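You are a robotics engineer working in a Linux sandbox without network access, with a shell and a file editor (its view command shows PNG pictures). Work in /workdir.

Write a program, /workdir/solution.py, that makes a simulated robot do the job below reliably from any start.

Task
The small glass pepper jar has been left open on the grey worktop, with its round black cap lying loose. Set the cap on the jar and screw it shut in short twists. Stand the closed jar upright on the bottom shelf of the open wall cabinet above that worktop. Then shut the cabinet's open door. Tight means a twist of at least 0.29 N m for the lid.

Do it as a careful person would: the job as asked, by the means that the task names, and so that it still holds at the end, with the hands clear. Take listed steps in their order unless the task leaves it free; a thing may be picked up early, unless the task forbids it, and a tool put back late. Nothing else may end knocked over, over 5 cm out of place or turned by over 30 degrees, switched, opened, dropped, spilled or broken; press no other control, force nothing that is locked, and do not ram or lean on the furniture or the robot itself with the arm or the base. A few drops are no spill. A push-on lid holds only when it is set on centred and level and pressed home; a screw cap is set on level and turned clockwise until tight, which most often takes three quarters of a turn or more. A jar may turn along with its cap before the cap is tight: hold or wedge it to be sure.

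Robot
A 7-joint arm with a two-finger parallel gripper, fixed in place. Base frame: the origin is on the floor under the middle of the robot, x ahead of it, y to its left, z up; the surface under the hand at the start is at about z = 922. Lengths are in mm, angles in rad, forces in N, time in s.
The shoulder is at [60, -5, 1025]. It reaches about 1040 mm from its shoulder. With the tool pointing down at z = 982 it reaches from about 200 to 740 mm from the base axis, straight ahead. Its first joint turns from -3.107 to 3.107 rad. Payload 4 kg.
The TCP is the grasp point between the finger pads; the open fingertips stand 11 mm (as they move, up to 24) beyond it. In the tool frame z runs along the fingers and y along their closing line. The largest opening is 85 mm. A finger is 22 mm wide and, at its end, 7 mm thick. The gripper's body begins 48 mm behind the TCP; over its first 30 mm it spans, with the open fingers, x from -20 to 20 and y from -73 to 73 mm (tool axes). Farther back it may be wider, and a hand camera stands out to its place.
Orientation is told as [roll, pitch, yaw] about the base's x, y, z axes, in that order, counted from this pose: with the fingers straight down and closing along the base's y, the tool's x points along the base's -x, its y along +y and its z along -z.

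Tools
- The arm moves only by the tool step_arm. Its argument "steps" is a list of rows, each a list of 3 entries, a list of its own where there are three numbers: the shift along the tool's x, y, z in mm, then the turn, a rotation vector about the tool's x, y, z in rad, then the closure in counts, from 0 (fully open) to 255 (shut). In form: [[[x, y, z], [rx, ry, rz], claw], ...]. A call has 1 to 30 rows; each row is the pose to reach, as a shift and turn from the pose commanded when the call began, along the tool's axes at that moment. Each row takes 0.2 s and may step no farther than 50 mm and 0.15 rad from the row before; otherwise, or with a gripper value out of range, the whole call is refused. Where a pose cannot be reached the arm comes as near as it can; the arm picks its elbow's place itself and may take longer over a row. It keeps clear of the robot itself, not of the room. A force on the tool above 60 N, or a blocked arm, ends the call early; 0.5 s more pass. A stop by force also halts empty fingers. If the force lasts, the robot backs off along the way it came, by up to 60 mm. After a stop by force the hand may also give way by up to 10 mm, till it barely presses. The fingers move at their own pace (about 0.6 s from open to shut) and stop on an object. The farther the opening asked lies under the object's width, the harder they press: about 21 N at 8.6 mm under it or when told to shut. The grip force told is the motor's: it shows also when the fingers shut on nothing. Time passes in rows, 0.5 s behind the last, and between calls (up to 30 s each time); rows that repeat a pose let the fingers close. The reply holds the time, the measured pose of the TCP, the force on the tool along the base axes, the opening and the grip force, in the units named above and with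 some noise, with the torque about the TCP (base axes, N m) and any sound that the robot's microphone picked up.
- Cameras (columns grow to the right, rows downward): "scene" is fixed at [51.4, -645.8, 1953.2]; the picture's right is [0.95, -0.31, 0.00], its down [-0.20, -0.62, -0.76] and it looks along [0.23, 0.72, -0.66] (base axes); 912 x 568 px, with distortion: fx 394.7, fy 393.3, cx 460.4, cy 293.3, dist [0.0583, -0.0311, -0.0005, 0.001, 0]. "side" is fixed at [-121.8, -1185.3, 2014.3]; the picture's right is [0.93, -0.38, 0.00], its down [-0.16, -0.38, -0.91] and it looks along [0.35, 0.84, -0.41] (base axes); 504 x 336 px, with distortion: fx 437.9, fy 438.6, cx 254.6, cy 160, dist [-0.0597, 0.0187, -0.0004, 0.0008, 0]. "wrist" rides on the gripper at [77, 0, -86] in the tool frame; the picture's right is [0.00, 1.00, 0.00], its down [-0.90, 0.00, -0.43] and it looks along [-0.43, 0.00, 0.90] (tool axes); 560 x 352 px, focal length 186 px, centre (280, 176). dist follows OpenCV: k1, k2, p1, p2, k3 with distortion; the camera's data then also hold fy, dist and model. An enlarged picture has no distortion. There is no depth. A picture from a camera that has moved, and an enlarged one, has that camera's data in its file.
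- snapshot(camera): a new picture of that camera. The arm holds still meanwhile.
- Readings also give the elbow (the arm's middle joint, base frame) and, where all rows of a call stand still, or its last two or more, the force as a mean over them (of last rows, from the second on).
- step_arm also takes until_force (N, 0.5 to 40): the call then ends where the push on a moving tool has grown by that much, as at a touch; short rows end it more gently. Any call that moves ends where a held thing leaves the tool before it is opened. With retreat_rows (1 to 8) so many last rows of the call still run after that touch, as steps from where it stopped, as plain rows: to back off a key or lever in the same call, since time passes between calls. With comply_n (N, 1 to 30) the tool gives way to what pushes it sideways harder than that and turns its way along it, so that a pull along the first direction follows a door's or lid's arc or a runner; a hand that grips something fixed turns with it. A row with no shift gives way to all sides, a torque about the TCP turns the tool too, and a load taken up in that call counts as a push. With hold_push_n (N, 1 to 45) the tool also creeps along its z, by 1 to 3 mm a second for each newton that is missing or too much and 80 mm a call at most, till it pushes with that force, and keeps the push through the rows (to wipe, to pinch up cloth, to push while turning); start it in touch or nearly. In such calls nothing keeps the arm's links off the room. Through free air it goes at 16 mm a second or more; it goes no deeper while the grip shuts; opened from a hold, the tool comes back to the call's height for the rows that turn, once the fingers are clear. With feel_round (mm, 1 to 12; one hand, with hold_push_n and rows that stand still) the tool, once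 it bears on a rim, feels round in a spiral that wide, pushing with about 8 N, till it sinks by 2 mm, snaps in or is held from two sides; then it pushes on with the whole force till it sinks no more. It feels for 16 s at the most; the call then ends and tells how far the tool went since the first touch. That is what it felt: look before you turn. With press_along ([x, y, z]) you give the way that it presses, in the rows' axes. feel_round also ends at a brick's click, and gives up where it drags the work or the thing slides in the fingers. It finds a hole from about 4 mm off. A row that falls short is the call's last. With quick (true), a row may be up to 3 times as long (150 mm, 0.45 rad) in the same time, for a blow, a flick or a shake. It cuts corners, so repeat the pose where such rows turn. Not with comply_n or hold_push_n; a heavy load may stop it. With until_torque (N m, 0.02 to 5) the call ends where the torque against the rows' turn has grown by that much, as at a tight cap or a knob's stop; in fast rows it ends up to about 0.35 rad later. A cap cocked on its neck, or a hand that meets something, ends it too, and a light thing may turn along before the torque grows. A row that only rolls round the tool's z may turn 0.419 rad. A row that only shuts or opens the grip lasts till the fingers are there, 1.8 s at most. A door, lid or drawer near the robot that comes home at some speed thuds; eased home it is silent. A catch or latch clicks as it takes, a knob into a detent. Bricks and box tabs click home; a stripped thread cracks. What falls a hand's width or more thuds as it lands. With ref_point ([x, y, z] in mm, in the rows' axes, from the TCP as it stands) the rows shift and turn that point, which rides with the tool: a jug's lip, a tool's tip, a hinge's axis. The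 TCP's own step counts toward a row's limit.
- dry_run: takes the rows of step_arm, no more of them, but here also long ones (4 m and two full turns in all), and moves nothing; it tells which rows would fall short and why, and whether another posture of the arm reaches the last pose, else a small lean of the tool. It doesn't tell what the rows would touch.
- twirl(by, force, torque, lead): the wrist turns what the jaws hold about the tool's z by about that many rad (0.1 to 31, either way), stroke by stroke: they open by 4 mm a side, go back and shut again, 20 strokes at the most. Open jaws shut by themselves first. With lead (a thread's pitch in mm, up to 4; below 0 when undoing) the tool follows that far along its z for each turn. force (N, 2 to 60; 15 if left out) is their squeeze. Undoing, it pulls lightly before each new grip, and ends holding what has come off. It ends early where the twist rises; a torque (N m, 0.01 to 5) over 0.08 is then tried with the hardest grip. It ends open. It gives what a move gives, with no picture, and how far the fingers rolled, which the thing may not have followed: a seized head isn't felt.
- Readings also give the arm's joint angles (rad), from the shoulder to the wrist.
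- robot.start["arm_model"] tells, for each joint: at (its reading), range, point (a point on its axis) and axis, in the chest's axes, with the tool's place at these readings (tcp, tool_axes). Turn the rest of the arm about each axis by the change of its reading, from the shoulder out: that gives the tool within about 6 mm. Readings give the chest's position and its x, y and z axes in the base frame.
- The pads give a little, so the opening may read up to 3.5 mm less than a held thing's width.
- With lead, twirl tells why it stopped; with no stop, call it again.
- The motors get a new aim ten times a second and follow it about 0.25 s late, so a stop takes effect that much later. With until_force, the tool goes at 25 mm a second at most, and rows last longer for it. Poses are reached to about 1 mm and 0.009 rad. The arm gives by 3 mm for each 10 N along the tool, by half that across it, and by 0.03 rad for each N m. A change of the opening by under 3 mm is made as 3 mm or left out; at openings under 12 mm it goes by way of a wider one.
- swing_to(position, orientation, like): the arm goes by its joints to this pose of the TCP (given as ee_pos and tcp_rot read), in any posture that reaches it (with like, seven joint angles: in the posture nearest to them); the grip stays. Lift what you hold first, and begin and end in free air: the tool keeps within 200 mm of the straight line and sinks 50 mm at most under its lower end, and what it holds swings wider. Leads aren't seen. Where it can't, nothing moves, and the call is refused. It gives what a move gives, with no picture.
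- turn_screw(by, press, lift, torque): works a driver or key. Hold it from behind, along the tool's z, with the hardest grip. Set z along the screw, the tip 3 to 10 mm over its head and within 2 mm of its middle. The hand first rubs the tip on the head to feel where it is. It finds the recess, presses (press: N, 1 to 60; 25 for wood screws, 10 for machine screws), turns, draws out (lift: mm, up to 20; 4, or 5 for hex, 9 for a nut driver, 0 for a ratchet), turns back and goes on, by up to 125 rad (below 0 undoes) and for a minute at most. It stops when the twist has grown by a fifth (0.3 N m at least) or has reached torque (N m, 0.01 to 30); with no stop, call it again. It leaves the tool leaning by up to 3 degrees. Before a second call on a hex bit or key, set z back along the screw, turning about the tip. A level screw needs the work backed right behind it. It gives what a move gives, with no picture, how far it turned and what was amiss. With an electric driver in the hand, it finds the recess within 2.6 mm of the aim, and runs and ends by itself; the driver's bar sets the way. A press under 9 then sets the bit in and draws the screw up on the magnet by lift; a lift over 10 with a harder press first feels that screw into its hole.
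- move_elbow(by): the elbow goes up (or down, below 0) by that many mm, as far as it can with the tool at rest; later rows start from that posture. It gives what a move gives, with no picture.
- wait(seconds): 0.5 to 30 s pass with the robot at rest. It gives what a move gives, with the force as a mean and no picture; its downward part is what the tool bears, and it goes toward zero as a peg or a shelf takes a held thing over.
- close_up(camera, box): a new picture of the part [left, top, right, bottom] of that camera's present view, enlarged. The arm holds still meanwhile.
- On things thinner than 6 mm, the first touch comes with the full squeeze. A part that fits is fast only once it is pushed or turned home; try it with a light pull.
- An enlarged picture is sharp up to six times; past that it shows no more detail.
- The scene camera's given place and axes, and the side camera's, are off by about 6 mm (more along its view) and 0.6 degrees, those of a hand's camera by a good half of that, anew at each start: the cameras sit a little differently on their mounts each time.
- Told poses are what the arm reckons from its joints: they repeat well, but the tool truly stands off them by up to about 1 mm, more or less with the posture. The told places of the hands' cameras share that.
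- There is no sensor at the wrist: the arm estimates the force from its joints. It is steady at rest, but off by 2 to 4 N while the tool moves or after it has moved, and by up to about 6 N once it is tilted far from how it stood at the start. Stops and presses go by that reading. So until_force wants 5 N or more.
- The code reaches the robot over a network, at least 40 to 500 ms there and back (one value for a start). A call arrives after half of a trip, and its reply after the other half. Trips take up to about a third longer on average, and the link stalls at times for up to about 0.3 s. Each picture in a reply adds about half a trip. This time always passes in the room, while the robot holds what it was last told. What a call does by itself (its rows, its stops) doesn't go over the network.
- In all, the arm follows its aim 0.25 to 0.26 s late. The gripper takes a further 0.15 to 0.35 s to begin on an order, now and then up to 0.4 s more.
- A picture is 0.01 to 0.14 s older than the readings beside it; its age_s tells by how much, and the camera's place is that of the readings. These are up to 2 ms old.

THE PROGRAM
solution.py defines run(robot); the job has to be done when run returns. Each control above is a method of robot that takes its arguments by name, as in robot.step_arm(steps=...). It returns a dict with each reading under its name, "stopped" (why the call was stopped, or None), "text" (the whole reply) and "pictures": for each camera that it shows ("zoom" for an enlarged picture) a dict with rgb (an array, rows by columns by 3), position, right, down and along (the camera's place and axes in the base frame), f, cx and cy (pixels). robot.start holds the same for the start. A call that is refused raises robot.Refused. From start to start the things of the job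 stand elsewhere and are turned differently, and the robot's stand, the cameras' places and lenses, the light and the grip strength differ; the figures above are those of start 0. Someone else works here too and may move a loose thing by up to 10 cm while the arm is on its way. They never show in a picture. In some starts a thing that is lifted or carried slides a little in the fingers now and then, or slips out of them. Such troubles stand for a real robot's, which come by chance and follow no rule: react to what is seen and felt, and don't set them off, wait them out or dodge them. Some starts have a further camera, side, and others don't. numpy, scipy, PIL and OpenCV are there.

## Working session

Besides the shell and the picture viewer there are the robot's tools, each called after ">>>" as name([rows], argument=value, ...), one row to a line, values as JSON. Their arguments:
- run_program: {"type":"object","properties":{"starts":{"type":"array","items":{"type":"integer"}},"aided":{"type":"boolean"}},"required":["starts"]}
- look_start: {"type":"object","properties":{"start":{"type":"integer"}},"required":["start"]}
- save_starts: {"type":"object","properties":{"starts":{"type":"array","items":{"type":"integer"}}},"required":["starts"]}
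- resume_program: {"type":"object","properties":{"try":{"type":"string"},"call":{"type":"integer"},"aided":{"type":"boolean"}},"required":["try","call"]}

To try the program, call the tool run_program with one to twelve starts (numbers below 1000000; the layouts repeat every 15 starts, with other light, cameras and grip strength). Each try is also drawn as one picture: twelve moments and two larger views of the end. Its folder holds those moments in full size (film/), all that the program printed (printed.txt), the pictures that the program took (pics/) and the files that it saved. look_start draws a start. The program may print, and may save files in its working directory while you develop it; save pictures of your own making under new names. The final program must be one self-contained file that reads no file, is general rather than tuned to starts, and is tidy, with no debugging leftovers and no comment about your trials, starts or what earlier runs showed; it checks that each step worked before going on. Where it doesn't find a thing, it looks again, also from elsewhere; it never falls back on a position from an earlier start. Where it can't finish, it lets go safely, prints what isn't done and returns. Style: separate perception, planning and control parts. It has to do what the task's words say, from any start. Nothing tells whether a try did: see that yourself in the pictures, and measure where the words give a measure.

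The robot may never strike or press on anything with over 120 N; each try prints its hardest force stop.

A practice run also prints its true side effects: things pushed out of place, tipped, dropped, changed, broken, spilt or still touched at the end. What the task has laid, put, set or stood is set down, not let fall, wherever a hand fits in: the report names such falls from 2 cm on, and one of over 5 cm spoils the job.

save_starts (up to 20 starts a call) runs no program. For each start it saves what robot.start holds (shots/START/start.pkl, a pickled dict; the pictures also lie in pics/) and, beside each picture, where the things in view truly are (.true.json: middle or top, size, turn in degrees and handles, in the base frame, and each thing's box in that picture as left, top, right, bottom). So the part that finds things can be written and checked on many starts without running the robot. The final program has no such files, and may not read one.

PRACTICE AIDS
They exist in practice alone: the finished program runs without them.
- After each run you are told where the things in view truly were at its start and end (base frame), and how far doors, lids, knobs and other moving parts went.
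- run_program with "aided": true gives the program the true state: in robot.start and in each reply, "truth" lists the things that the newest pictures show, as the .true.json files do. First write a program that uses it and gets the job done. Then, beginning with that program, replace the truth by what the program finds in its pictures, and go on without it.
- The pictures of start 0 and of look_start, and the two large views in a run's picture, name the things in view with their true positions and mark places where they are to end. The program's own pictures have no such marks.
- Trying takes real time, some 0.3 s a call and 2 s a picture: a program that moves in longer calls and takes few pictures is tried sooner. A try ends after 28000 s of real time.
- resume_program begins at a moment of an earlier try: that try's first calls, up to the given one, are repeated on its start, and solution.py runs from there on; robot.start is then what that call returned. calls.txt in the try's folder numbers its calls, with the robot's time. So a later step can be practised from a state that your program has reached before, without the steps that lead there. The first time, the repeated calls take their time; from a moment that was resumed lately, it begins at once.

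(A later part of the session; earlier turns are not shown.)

>>> run_program(starts=[707,706,708,709,705,712,713,714,715,716,722,717])

```text
start 707: the program ran to its end; ended at 382 s after 236 calls; force stops 0; side effects: none; picture: runs/072_start707/film.png
truly, at the start (base frame, mm): spice jar middle [693.0, -249.0, 972.0], turned -29.0 degrees; near wall cabinet left door middle [398.0, 287.0, 1748.0], turned to 90.0 degrees (shut 0.0, open 100.0); lid middle [500.0, -50.0, 931.0], turned 0.0 degrees; near base cabinet drawer middle [562.0, 2.0, 772.0], slid to 0.0 (shut 0.0, open 360.0)
truly, at the end (base frame, mm): spice jar middle [775.0, 7.0, 1432.0], turned -54.0 degrees; near wall cabinet left door middle [684.0, 19.0, 1748.0], turned to -0.0 degrees (shut 0.0, open 100.0); lid middle [775.0, 7.0, 1477.0], turned 77.0 degrees; tall glass middle [934.0, 12.0, 1457.0], turned -110.0 degrees
truly, parts that move: near wall cabinet left door turns from 0 (shut) to 100 (open) degrees: 90 at the start, -0 to 90 on the way, -0 at the end; near base cabinet drawer slides from 0 (shut) to 360 (open) mm: 0 at the start, 0 to 0 on the way, 0 at the end; impact driver chuck turns from 0 (shut) to 360 (open) degrees: 0 at the start, 0 to 0 on the way, 0 at the end; impact driver trigger slides from 0 (shut) to 7 (open) mm: -0 at the start, -0 to -0 on the way, -0 at the end
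The job is done.

start 706: the program ran to its end; ended at 412 s after 247 calls; force stops 0; side effects: none; picture: runs/072_start706/film.png
truly, at the start (base frame, mm): spice jar middle [709.0, -438.0, 972.0], turned -138.0 degrees; near wall cabinet bottom shelf top [948.0, -358.0, 1382.0], turned -90.0 degrees; near wall cabinet left door middle [498.0, 187.0, 1748.0], turned to 90.0 degrees (shut 0.0, open 100.0); lid middle [600.0, -150.0, 931.0], turned 0.0 degrees; range oven dial middle [400.0, 293.0, 852.0], turned to 0.0 degrees (shut 0.0, open 260.0); near base cabinet drawer middle [662.0, -98.0, 772.0], slid to 0.0 (shut 0.0, open 360.0)
truly, at the end (base frame, mm): spice jar middle [880.0, -100.0, 1432.0], turned -156.0 degrees; near wall cabinet left door middle [784.0, -81.0, 1748.0], turned to -0.0 degrees (shut 0.0, open 100.0); lid middle [880.0, -100.0, 1477.0], turned 94.0 degrees; egg cup middle [978.0, -231.0, 1413.0], turned -69.0 degrees; tall glass middle [1034.0, -88.0, 1457.0], turned -110.0 degrees
truly, parts that move: near wall cabinet left door turns from 0 (shut) to 100 (open) degrees: 90 at the start, -0 to 90 on the way, -0 at the end; range oven dial turns from 0 (shut) to 260 (open) degrees: 0 at the start, 0 to 0 on the way, 0 at the end; near base cabinet drawer slides from 0 (shut) to 360 (open) mm: 0 at the start, 0 to 0 on the way, 0 at the end; impact driver chuck turns from 0 (shut) to 360 (open) degrees: 0 at the start, 0 to 0 on the way, 0 at the end; near wall cabinet right door turns from 0 (shut) to 100 (open) degrees: 0 at the start, 0 to 0 on the way, 0 at the end
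The job is done.

start 708: the program ran to its end; ended at 394 s after 258 calls; force stops 0; side effects: none; picture: runs/072_start708/film.png
truly, at the start (base frame, mm): spice jar middle [510.0, -523.0, 972.0], turned 37.0 degrees; near wall cabinet left door middle [555.0, -149.0, 1748.0], turned to 90.0 degrees (shut 0.0, open 100.0); range oven dial middle [561.0, -5.0, 852.0], turned to 0.0 degrees (shut 0.0, open 260.0); range front right knob middle [671.0, 105.0, 852.0], turned to 180.0 degrees (shut 180.0, open 0.0); screw organiser lid middle [833.0, 87.0, 982.0], turned to -0.0 degrees (shut 0.0, open 100.0); screw organiser middle [833.0, 87.0, 952.0], turned 46.0 degrees; range back right knob middle [782.0, 216.0, 852.0], turned to 180.0 degrees (shut 180.0, open 0.0)
truly, at the end (base frame, mm): spice jar middle [617.0, -621.0, 1432.0], turned -5.0 degrees; near wall cabinet left door middle [568.0, -541.0, 1748.0], turned to -0.0 degrees (shut 0.0, open 100.0); lid middle [617.0, -621.0, 1477.0], turned 38.0 degrees; tall glass middle [740.0, -723.0, 1457.0], turned -155.0 degrees
truly, parts that move: near wall cabinet left door turns from 0 (shut) to 100 (open) degrees: 90 at the start, -0 to 90 on the way, -0 at the end; range oven dial turns from 0 (shut) to 260 (open) degrees: 0 at the start, 0 to 0 on the way, 0 at the end; range front right knob turns from 180 (shut) to 0 (open) degrees: 180 at the start, 180 to 180 on the way, 180 at the end; screw organiser lid turns from 0 (shut) to 100 (open) degrees: -0 at the start, -0 to -0 on the way, -0 at the end; range back right knob turns from 180 (shut) to 0 (open) degrees: 180 at the start, 180 to 180 on the way, 180 at the end; near base cabinet drawer slides from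 0 (shut) to 360 (open) mm: 0 at the start, 0 to 0 on the way, 0 at the end
The job is done.

start 709: the program ran to its end; ended at 395 s after 251 calls; force stops 0; side effects: none; picture: runs/072_start709/film.png
truly, at the start (base frame, mm): spice jar middle [571.0, -468.0, 972.0], turned 43.0 degrees; near wall cabinet bottom shelf top [523.0, -747.0, 1382.0], turned -135.0 degrees; near wall cabinet left door middle [591.0, -43.0, 1748.0], turned to 90.0 degrees (shut 0.0, open 100.0); lid middle [424.0, -354.0, 931.0], turned -45.0 degrees; range oven dial middle [596.0, 101.0, 852.0], turned to 0.0 degrees (shut 0.0, open 260.0)
truly, at the end (base frame, mm): spice jar middle [652.0, -513.0, 1432.0], turned -11.0 degrees; near wall cabinet bottom shelf top [523.0, -747.0, 1382.0], turned -135.0 degrees; near wall cabinet left door middle [603.0, -434.0, 1748.0], turned to -0.0 degrees (shut 0.0, open 100.0); lid middle [652.0, -513.0, 1477.0], turned 26.0 degrees; egg cup middle [634.0, -678.0, 1413.0], turned -114.0 degrees; mug middle [558.0, -811.0, 1429.0], turned -136.0 degrees; tall glass middle [775.0, -617.0, 1457.0], turned -155.0 degrees
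truly, parts that move: near wall cabinet left door turns from 0 (shut) to 100 (open) degrees: 90 at the start, -0 to 90 on the way, -0 at the end; range oven dial turns from 0 (shut) to 260 (open) degrees: 0 at the start, 0 to 0 on the way, 0 at the end; near base cabinet drawer slides from 0 (shut) to 360 (open) mm: 0 at the start, 0 to 0 on the way, 0 at the end
The job is done.

start 705: the program ran to its end; ended at 505 s after 288 calls; force stops 0; side effects: none; picture: runs/072_start705/film.png
truly, at the start (base frame, mm): spice jar middle [615.0, -54.0, 972.0], turned -155.0 degrees; near wall cabinet bottom shelf top [898.0, -308.0, 1382.0], turned -90.0 degrees; near wall cabinet left door middle [448.0, 237.0, 1748.0], turned to 90.0 degrees (shut 0.0, open 100.0); lid middle [550.0, -100.0, 931.0], turned 0.0 degrees; near base cabinet drawer middle [612.0, -48.0, 772.0], slid to 0.0 (shut 0.0, open 360.0)
truly, at the end (base frame, mm): spice jar middle [825.0, -45.0, 1432.0], turned 164.0 degrees; near wall cabinet left door middle [734.0, -31.0, 1748.0], turned to -0.0 degrees (shut 0.0, open 100.0); lid middle [825.0, -45.0, 1477.0], turned 92.0 degrees
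truly, parts that move: near wall cabinet left door turns from 0 (shut) to 100 (open) degrees: 90 at the start, -0 to 90 on the way, -0 at the end; near base cabinet drawer slides from 0 (shut) to 360 (open) mm: 0 at the start, 0 to 0 on the way, 0 at the end
Trouble: what was held has slipped
Trouble: what was held has slipped
The job is done.

start 712: the program ran to its end; ended at 450 s after 245 calls; force stops 0; side effects: none; picture: runs/072_start712/film.png
truly, at the start (base frame, mm): spice jar middle [578.0, -199.0, 972.0], turned 141.0 degrees; near wall cabinet left door middle [448.0, 237.0, 1748.0], turned to 90.0 degrees (shut 0.0, open 100.0); lid middle [550.0, -100.0, 931.0], turned 0.0 degrees; near base cabinet drawer middle [612.0, -48.0, 772.0], slid to 0.0 (shut 0.0, open 360.0)
truly, at the end (base frame, mm): spice jar middle [834.0, -57.0, 1432.0], turned 119.0 degrees; near wall cabinet left door middle [734.0, -31.0, 1748.0], turned to -0.0 degrees (shut 0.0, open 100.0); lid middle [834.0, -57.0, 1477.0], turned 85.0 degrees; tall glass middle [984.0, -38.0, 1457.0], turned -110.0 degrees
truly, parts that move: near wall cabinet left door turns from 0 (shut) to 100 (open) degrees: 90 at the start, -0 to 90 on the way, -0 at the end; near base cabinet drawer slides from 0 (shut) to 360 (open) mm: 0 at the start, 0 to 0 on the way, 0 at the end; impact driver chuck turns from 0 (shut) to 360 (open) degrees: 0 at the start, 0 to 0 on the way, 0 at the end; impact driver trigger slides from 0 (shut) to 7 (open) mm: -0 at the start, -0 to -0 on the way, -0 at the end
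The job is done.

start 713: the program ran to its end; ended at 480 s after 249 calls; force stops 0; side effects: none; picture: runs/072_start713/film.png
truly, at the start (base frame, mm): spice jar middle [689.0, -47.0, 972.0], turned -90.0 degrees; near wall cabinet left door middle [448.0, 337.0, 1748.0], turned to 90.0 degrees (shut 0.0, open 100.0); lid middle [550.0, 0.0, 931.0], turned 0.0 degrees; near base cabinet drawer middle [612.0, 52.0, 772.0], slid to 0.0 (shut 0.0, open 360.0)
truly, at the end (base frame, mm): spice jar middle [827.0, 54.0, 1432.0], turned -130.0 degrees; near wall cabinet left door middle [734.0, 69.0, 1748.0], turned to -0.0 degrees (shut 0.0, open 100.0); lid middle [827.0, 54.0, 1477.0], turned 80.0 degrees
truly, parts that move: near wall cabinet left door turns from 0 (shut) to 100 (open) degrees: 90 at the start, -0 to 90 on the way, -0 at the end; near base cabinet drawer slides from 0 (shut) to 360 (open) mm: 0 at the start, 0 to 0 on the way, 0 at the end; impact driver chuck turns from 0 (shut) to 360 (open) degrees: 0 at the start, 0 to 0 on the way, 0 at the end
The job is done.

start 714: the program ran to its end; ended at 363 s after 249 calls; force stops 0; side effects: none; picture: runs/072_start714/film.png
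truly, at the start (base frame, mm): spice jar middle [787.0, -158.0, 972.0], turned -120.0 degrees; near wall cabinet left door middle [448.0, 237.0, 1748.0], turned to 90.0 degrees (shut 0.0, open 100.0); lid middle [550.0, -100.0, 931.0], turned 0.0 degrees; near base cabinet drawer middle [612.0, -48.0, 772.0], slid to 0.0 (shut 0.0, open 360.0)
truly, at the end (base frame, mm): spice jar middle [825.0, -38.0, 1432.0], turned -152.0 degrees; near wall cabinet left door middle [734.0, -31.0, 1748.0], turned to -0.0 degrees (shut 0.0, open 100.0); lid middle [825.0, -38.0, 1477.0], turned 89.0 degrees; egg cup middle [928.0, -181.0, 1413.0], turned -69.0 degrees; tall glass middle [984.0, -38.0, 1457.0], turned -110.0 degrees
truly, parts that move: near wall cabinet left door turns from 0 (shut) to 100 (open) degrees: 90 at the start, -0 to 90 on the way, -0 at the end; near base cabinet drawer slides from 0 (shut) to 360 (open) mm: 0 at the start, 0 to 0 on the way, 0 at the end
The job is done.

start 715: the program ran to its end; ended at 416 s after 244 calls; force stops 0; side effects: none; picture: runs/072_start715/film.png
truly, at the start (base frame, mm): spice jar middle [590.0, -315.0, 972.0], turned 143.0 degrees; near wall cabinet left door middle [448.0, 237.0, 1748.0], turned to 90.0 degrees (shut 0.0, open 100.0); lid middle [550.0, -100.0, 931.0], turned 0.0 degrees; near base cabinet drawer middle [612.0, -48.0, 772.0], slid to 0.0 (shut 0.0, open 360.0)
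truly, at the end (base frame, mm): spice jar middle [828.0, -46.0, 1432.0], turned 127.0 degrees; near wall cabinet left door middle [734.0, -31.0, 1748.0], turned to -0.0 degrees (shut 0.0, open 100.0); lid middle [828.0, -46.0, 1477.0], turned 89.0 degrees; egg cup middle [928.0, -181.0, 1413.0], turned -69.0 degrees; tall glass middle [984.0, -38.0, 1457.0], turned -110.0 degrees
truly, parts that move: near wall cabinet left door turns from 0 (shut) to 100 (open) degrees: 90 at the start, 0 to 90 on the way, -0 at the end; near base cabinet drawer slides from 0 (shut) to 360 (open) mm: 0 at the start, 0 to 0 on the way, 0 at the end; impact driver chuck turns from 0 (shut) to 360 (open) degrees: 0 at the start, 0 to 0 on the way, 0 at the end
The job is done.

start 716: the program ran to its end; ended at 370 s after 249 calls; force stops 0; side effects: none; picture: runs/072_start716/film.png
truly, at the start (base frame, mm): spice jar middle [651.0, -155.0, 972.0], turned -127.0 degrees; near wall cabinet left door middle [448.0, 237.0, 1748.0], turned to 90.0 degrees (shut 0.0, open 100.0); lid middle [550.0, -100.0, 931.0], turned 0.0 degrees; near base cabinet drawer middle [612.0, -48.0, 772.0], slid to 0.0 (shut 0.0, open 360.0)
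truly, at the end (base frame, mm): spice jar middle [826.0, -42.0, 1432.0], turned -160.0 degrees; near wall cabinet left door middle [734.0, -31.0, 1748.0], turned to -0.0 degrees (shut 0.0, open 100.0); lid middle [826.0, -42.0, 1477.0], turned 85.0 degrees; egg cup middle [928.0, -181.0, 1413.0], turned -69.0 degrees; tall glass middle [984.0, -38.0, 1457.0], turned -110.0 degrees
truly, parts that move: near wall cabinet left door turns from 0 (shut) to 100 (open) degrees: 90 at the start, 0 to 90 on the way, -0 at the end; near base cabinet drawer slides from 0 (shut) to 360 (open) mm: 0 at the start, 0 to 0 on the way, 0 at the end
The job is done.

start 722: the program ran to its end; ended at 446 s after 244 calls; force stops 0; side effects: none; picture: runs/072_start722/film.png
truly, at the start (base frame, mm): spice jar middle [693.0, -249.0, 972.0], turned -29.0 degrees; near wall cabinet left door middle [398.0, 287.0, 1748.0], turned to 90.0 degrees (shut 0.0, open 100.0); lid middle [500.0, -50.0, 931.0], turned 0.0 degrees; near base cabinet drawer middle [562.0, 2.0, 772.0], slid to 0.0 (shut 0.0, open 360.0)
truly, at the end (base frame, mm): spice jar middle [776.0, 5.0, 1432.0], turned -60.0 degrees; near wall cabinet left door middle [684.0, 19.0, 1748.0], turned to -0.0 degrees (shut 0.0, open 100.0); lid middle [776.0, 5.0, 1477.0], turned 81.0 degrees; egg cup middle [878.0, -131.0, 1413.0], turned -69.0 degrees; tall glass middle [934.0, 12.0, 1457.0], turned -110.0 degrees
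truly, parts that move: near wall cabinet left door turns from 0 (shut) to 100 (open) degrees: 90 at the start, -0 to 90 on the way, -0 at the end; near base cabinet drawer slides from 0 (shut) to 360 (open) mm: 0 at the start, 0 to 0 on the way, 0 at the end; impact driver chuck turns from 0 (shut) to 360 (open) degrees: 0 at the start, 0 to 0 on the way, 0 at the end; impact driver trigger slides from 0 (shut) to 7 (open) mm: -0 at the start, -0 to -0 on the way, -0 at the end; impact driver direction switch turns from 0 (shut) to 50 (open) degrees: 0 at the start, 0 to 0 on the way, 0 at the end
The job is done.

start 717: the program ran to its end; ended at 416 s after 245 calls; force stops 0; side effects: none; picture: runs/072_start717/film.png
truly, at the start (base frame, mm): spice jar middle [566.0, -532.0, 972.0], turned 67.0 degrees; near wall cabinet left door middle [591.0, -43.0, 1748.0], turned to 90.0 degrees (shut 0.0, open 100.0); lid middle [424.0, -354.0, 931.0], turned -45.0 degrees; range oven dial middle [596.0, 101.0, 852.0], turned to 0.0 degrees (shut 0.0, open 260.0)
truly, at the end (base frame, mm): spice jar middle [659.0, -511.0, 1432.0], turned 20.0 degrees; near wall cabinet left door middle [603.0, -434.0, 1748.0], turned to -0.0 degrees (shut 0.0, open 100.0); lid middle [659.0, -511.0, 1477.0], turned 31.0 degrees
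truly, parts that move: near wall cabinet left door turns from 0 (shut) to 100 (open) degrees: 90 at the start, 0 to 90 on the way, -0 at the end; range oven dial turns from 0 (shut) to 260 (open) degrees: 0 at the start, 0 to 0 on the way, 0 at the end; near base cabinet drawer slides from 0 (shut) to 360 (open) mm: 0 at the start, 0 to 0 on the way, 0 at the end; impact driver chuck turns from 0 (shut) to 360 (open) degrees: 0 at the start, 0 to 0 on the way, 0 at the end; screw organiser lid turns from 0 (shut) to 100 (open) degrees: -0 at the start, -0 to -0 on the way, -0 at the end
The job is done.
```

```bash
cd /workdir && cmp solution.py work/final_v3.py && echo same && wc -l solution.py && cat runs/072_start705/printed.txt && ls runs/072_start705 runs/072_start705/pics | head -100
```

```text
same
1636 solution.py
Trouble: what was held has slipped
Trouble: what was held has slipped
The job is done.
runs/072_start705:
calls.txt
film
film.png
pics
printed.txt
solution.py

runs/072_start705/pics:
000_scene.json
000_scene.png
000_side.json
000_side.png
000_wrist.json
000_wrist.png
002_wrist.json
002_wrist.png
003_scene.json
003_scene.png
004_side.json
004_side.png
010_wrist.json
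010_wrist.png
011_scene.json
011_scene.png
012_side.json
012_side.png
017_wrist.json
017_wrist.png
020_wrist.json
020_wrist.png
021_zoom.json
021_zoom.png
038_wrist.json
038_wrist.png
039_zoom.json
039_zoom.png
042_wrist.json
042_wrist.png
043_zoom.json
043_zoom.png
047_wrist.json
047_wrist.png
048_zoom.json
048_zoom.png
051_wrist.json
051_wrist.png
052_zoom.json
052_zoom.png
055_wrist.json
055_wrist.png
056_zoom.json
056_zoom.png
060_wrist.json
060_wrist.png
061_zoom.json
061_zoom.png
063_zoom.json
063_zoom.png
100_wrist.json
100_wrist.png
101_zoom.json
101_zoom.png
123_wrist.json
123_wrist.png
124_zoom.json
124_zoom.png
145_wrist.json
145_wrist.png
146_zoom.json
146_zoom.png
167_wrist.json
167_wrist.png
168_zoom.json
168_zoom.png
190_wrist.json
190_wrist.png
191_zoom.json
191_zoom.png
221_wrist.json
221_wrist.png
222_zoom.json
222_zoom.png
245_wrist.json
245_wrist.png
247_wrist.json
247_wrist.png
248_zoom.json
248_zoom.png
261_wrist.json
261_wrist.png
263_wrist.json
263_wrist.png
266_wrist.json
266_wrist.png
268_wrist.json
268_wrist.png
269_zoom.json
269_zoom.png
281_wrist.json
```

View /workdir/runs/072_start705/film.png

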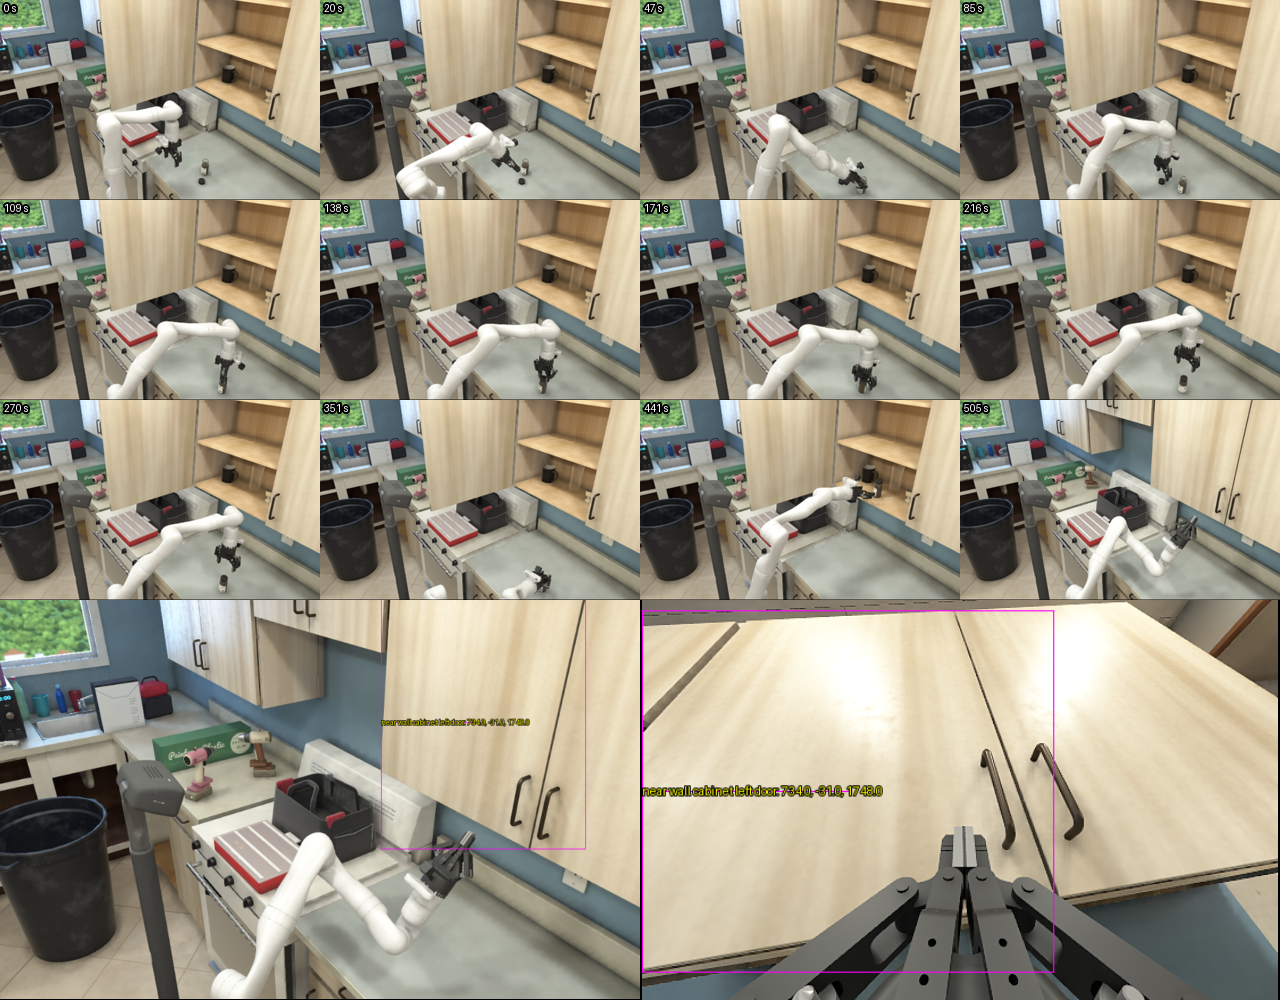

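```bash
cd /workdir && cut -c1-220 runs/072_start705/calls.txt | sed -n '1,70p'; echo ...; grep -n -i -E "slip|left|thud|stop" runs/072_start705/calls.txt | cut -c1-220 | head -40; wc -l runs/072_start705/calls.txt
```

```text
1 0.9 s step_arm
2 1.1 s snapshot
3 1.5 s snapshot
4 1.9 s snapshot
5 10.9 s swing_to
6 14.4 s swing_to
7 18.9 s swing_to
8 19.2 s snapshot
9 19.6 s snapshot
10 20.0 s snapshot
11 27.7 s swing_to
12 30.2 s swing_to
13 32.7 s swing_to
14 32.9 s snapshot
15 35.9 s step_arm
16 36.1 s snapshot
17 37.9 s close_up
18 40.2 s step_arm
19 42.3 s step_arm
20 43.7 s step_arm
21 47.0 s step_arm
22 48.6 s step_arm
23 50.2 s step_arm
24 52.0 s step_arm
25 53.7 s step_arm
26 55.7 s step_arm
27 60.5 s swing_to
28 63.1 s swing_to
29 64.0 s step_arm
30 64.2 s snapshot
31 65.2 s close_up
32 69.7 s step_arm
33 69.9 s snapshot
34 70.8 s close_up
35 77.8 s step_arm
36 79.1 s step_arm
37 79.4 s snapshot
38 80.3 s close_up
39 84.7 s step_arm
40 85.0 s snapshot
41 85.8 s close_up
42 87.2 s step_arm
43 89.3 s step_arm
44 89.5 s snapshot
45 89.9 s close_up
46 92.4 s step_arm
47 94.6 s step_arm
48 94.8 s snapshot
49 95.2 s close_up
50 96.7 s close_up
51 98.5 s step_arm
52 102.2 s step_arm
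53 104.4 s step_arm
54 107.3 s step_arm
55 109.3 s step_arm
56 112.6 s step_arm
57 113.6 s step_arm
58 115.2 s step_arm
59 118.0 s step_arm
60 120.0 s step_arm
61 123.1 s step_arm
62 124.1 s step_arm
63 125.0 s step_arm
64 127.3 s step_arm
65 130.2 s step_arm
66 132.1 s step_arm
67 135.2 s step_arm
68 136.2 s step_arm
69 138.4 s step_arm
70 141.3 s step_arm
...
285 runs/072_start705/calls.txt
```

```bash
cd /workdir && grep -n -i "slipped" solution.py; ls runs/072_start705/pics/*.png | xargs -n1 basename | tr '\n' ' '
```

```text
1308:            raise Trouble("what was held has slipped")
000_scene.png 000_side.png 000_wrist.png 002_wrist.png 003_scene.png 004_side.png 010_wrist.png 011_scene.png 012_side.png 017_wrist.png 020_wrist.png 021_zoom.png 038_wrist.png 039_zoom.png 042_wrist.png 043_zoom.png 047_wrist.png 048_zoom.png 051_wrist.png 052_zoom.png 055_wrist.png 056_zoom.png 060_wrist.png 061_zoom.png 063_zoom.png 100_wrist.png 101_zoom.png 123_wrist.png 124_zoom.png 145_wrist.png 146_zoom.png 167_wrist.png 168_zoom.png 190_wrist.png 191_zoom.png 221_wrist.png 222_zoom.png 245_wrist.png 247_wrist.png 248_zoom.png 261_wrist.png 263_wrist.png 266_wrist.png 268_wrist.png 269_zoom.png 281_wrist.png 283_wrist.png 285_wrist.png 287_wrist.png 288_zoom.png 300_wrist.png 303_scene.png 304_side.png 330_wrist.png 
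```

```bash
cd /workdir && cmp solution.py work/final_v3.py && echo same && sed -n '185,285p' runs/072_start705/calls.txt | tr '\n' ';' && echo && sed -n '1285,1315p' solution.py && python3 - <<'E'
from PIL import Image, ImageDraw
names="221_wrist 245_wrist 247_wrist 261_wrist 263_wrist 266_wrist 268_wrist 281_wrist 283_wrist 285_wrist 287_wrist 300_wrist".split()
W,H=480,302
m=Image.new("RGB",(W*3,H*4))
for i,n in enumerate(names):
    im=Image.open(f"runs/072_start705/pics/{n}.png").convert("RGB").resize((W,H))
    d=ImageDraw.Draw(im); d.rectangle([0,0,70,14],fill="black"); d.text((2,1),n,fill="yellow")
    m.paste(im,((i%3)*W,(i//3)*H))
m.save("work/slips_705.png")
E
```

```text
same
185 299.6 s step_arm;186 301.8 s step_arm;187 304.9 s swing_to;188 305.1 s snapshot;189 306.6 s close_up;190 309.0 s step_arm;191 310.0 s step_arm;192 311.9 s step_arm;193 312.8 s step_arm;194 313.8 s step_arm;195 314.8 s step_arm;196 315.7 s step_arm;197 316.7 s step_arm;198 317.6 s step_arm;199 318.6 s step_arm;200 319.5 s step_arm;201 320.5 s step_arm;202 321.4 s step_arm;203 322.4 s step_arm;204 323.6 s step_arm;205 324.6 s step_arm;206 326.9 s step_arm;207 332.5 s swing_to;208 335.2 s swing_to;209 338.1 s swing_to;210 338.3 s snapshot;211 341.1 s step_arm;212 341.3 s snapshot;213 343.0 s close_up;214 345.2 s step_arm;215 347.6 s step_arm;216 349.5 s step_arm;217 351.2 s step_arm;218 352.5 s step_arm;219 354.5 s step_arm;220 355.7 s step_arm;221 357.4 s step_arm;222 358.8 s step_arm;223 361.3 s swing_to;224 363.8 s swing_to;225 364.0 s snapshot;226 365.9 s step_arm;227 366.2 s snapshot;228 375.1 s swing_to;229 375.4 s snapshot;230 378.0 s step_arm;231 378.2 s snapshot;232 379.8 s close_up;233 382.0 s step_arm;234 384.4 s step_arm;235 386.5 s step_arm;236 389.3 s step_arm;237 390.7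 s step_arm;238 392.6 s step_arm;239 393.8 s step_arm;240 395.7 s step_arm;241 397.2 s step_arm;242 401.1 s swing_to;243 401.3 s snapshot;244 403.2 s step_arm;245 403.6 s snapshot;246 412.3 s swing_to;247 412.6 s snapshot;248 415.3 s step_arm;249 415.6 s snapshot;250 417.2 s close_up;251 419.4 s step_arm;252 421.6 s step_arm;253 423.2 s step_arm;254 428.7 s step_arm;255 431.3 s step_arm;256 435.3 s step_arm;257 437.0 s step_arm;258 438.8 s step_arm;259 440.9 s step_arm;260 441.1 s snapshot;261 442.5 s step_arm;262 444.7 s step_arm;263 445.0 s snapshot;264 445.4 s snapshot;265 448.2 s step_arm;266 452.7 s swing_to;267 454.6 s swing_to;268 456.9 s swing_to;269 458.9 s swing_to;270 461.0 s swing_to;271 463.1 s swing_to;272 466.2 s swing_to;273 467.7 s move_elbow;274 469.2 s move_elbow;275 470.4 s move_elbow;276 471.7 s move_elbow;277 477.2 s step_arm;278 480.1 s step_arm;279 481.6 s step_arm;280 487.2 s step_arm;281 492.7 s step_arm;282 498.3 s step_arm;283 502.6 s step_arm;284 504.2 s step_arm;285 504.5 s snapshot;
    def begin(self, options, things=(), doors=None):
        """Choose one of these lists of poses and go to its first pose."""
        poses, posture = self.planner.choose(options, self.hand.posture, things, doors)
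        self.swing(self.planner.raise_elbow(posture[None], poses[0], things)[0][0])
        self.lower_elbow(self.arm.joints(posture)[1])
        return poses

    def varied(self, options):
        """The options in a new order after each failed look, so as to look from elsewhere."""
        options = list(options)
        first = 2 * self.failed_looks % max(len(options), 1)
        return options[first:] + options[:first]

    def grasp(self, radius):
        self.hand.grip(SHUT)
        self.way_back = []
        if not self.hand.holds(radius):
            raise Trouble("the fingers have missed their hold")

    def carry(self, goal, radius, pace=30):
        """Move what is held, see that it is still there, and note the way back."""
        self.hand.move(goal, pace)
        if not self.hand.holds(radius):
            raise Trouble("what was held has slipped")
        self.way_back.append(goal)

    def withdraw(self):
        """Put back what is still held, let go, and back out to where the arm can swing."""
        hand = self.hand
        if hand.holds((CAP_RADIUS + JAR_RADIUS) / 2, leeway=5.0):
            while self.way_back:
```

View /workdir/work/slips_705.png

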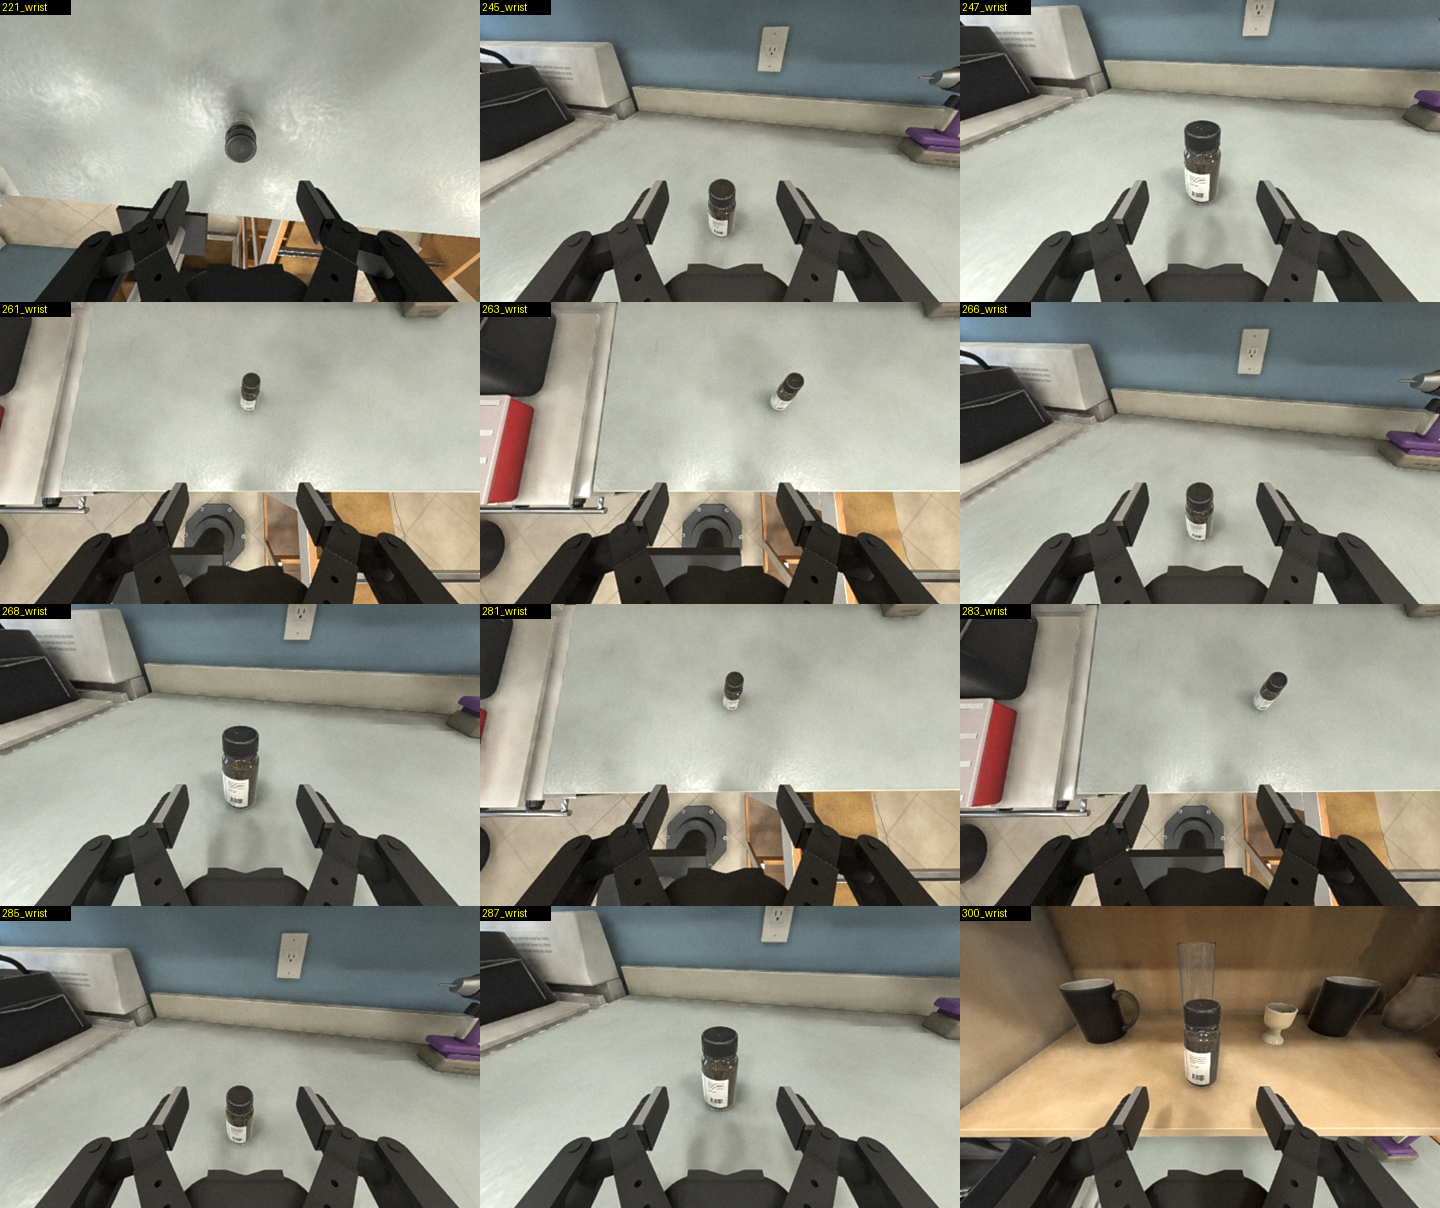

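```bash
cd /workdir && sed -n '1,75p' solution.py
```

```text
"""Cap the pepper jar, stand it in the wall cabinet and shut the cabinet's door.

The file has four parts: geometry, perception, planning and control. Lengths are in mm, angles
in rad. The furniture is described in a kitchen frame (origin under the hinge of the open door,
x into the cabinet, y to the left); where that frame lies, and where the jar and the cap are,
is found in the pictures.
"""
from collections import namedtuple
from enum import IntEnum
from functools import cached_property

import cv2
import numpy as np
from scipy import ndimage, optimize
from scipy.sparse import csr_matrix
from scipy.sparse.csgraph import dijkstra
from scipy.spatial.distance import cdist
from scipy.spatial.transform import Rotation

# ======================================================================================
# Geometry
# ======================================================================================

WORKTOP_Z = 922.0
WORKTOP_FRONT, WORKTOP_BACK, WORKTOP_LEFT, WORKTOP_RIGHT = -345.0, 290.0, 8.0, -1175.0
CABINET_Z, SHELF_Z = 1368.0, 1382.0
SHELF_PLACE = np.array([100.0, -290.0, SHELF_Z])
DOOR_WIDTH, DOOR_THICKNESS, DOOR_TOP = 554.0, 18.0, 2128.0

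JAR_RADIUS, JAR_HEIGHT = 21.5, 100.0
CAP_RADIUS, CAP_HEIGHT = 19.5, 18.0
CLOSED_HEIGHT = 104.0
PALM_DEPTH = 49.0
CAP_IN_HAND = np.array([0.0, 0.0, 24.0])

UP = np.array([0.0, 0.0, 1.0])
TOOL_AT_ZERO = np.diag([-1.0, 1.0, -1.0])

Pose = namedtuple("Pose", "pos rot")


class Trouble(Exception):
    """A step did not work."""


class Unseen(Trouble):
    """A thing was not made out from where the camera stood."""


def turn(vector):
    return Rotation.from_rotvec(vector).as_matrix()


def turn_between(rot_a, rot_b):
    """Rotation vector from one orientation to another, in the axes of the first."""
    return Rotation.from_matrix(rot_a.T @ rot_b).as_rotvec()


def heading(angle):
    return np.array([np.cos(angle), np.sin(angle), 0.0])


def bearing(vector):
    return float(np.arctan2(vector[1], vector[0]))


def at_height(place, z):
    return np.array([place[0], place[1], z], float)


def tool_rot(azimuth, dip):
    """Fingers toward the azimuth and dipped below level, closing sideways, camera on top."""
    ahead = heading(azimuth)
    z = np.cos(dip) * ahead - np.sin(dip) * UP
    x = np.sin(dip) * ahead + np.cos(dip) * UP
```

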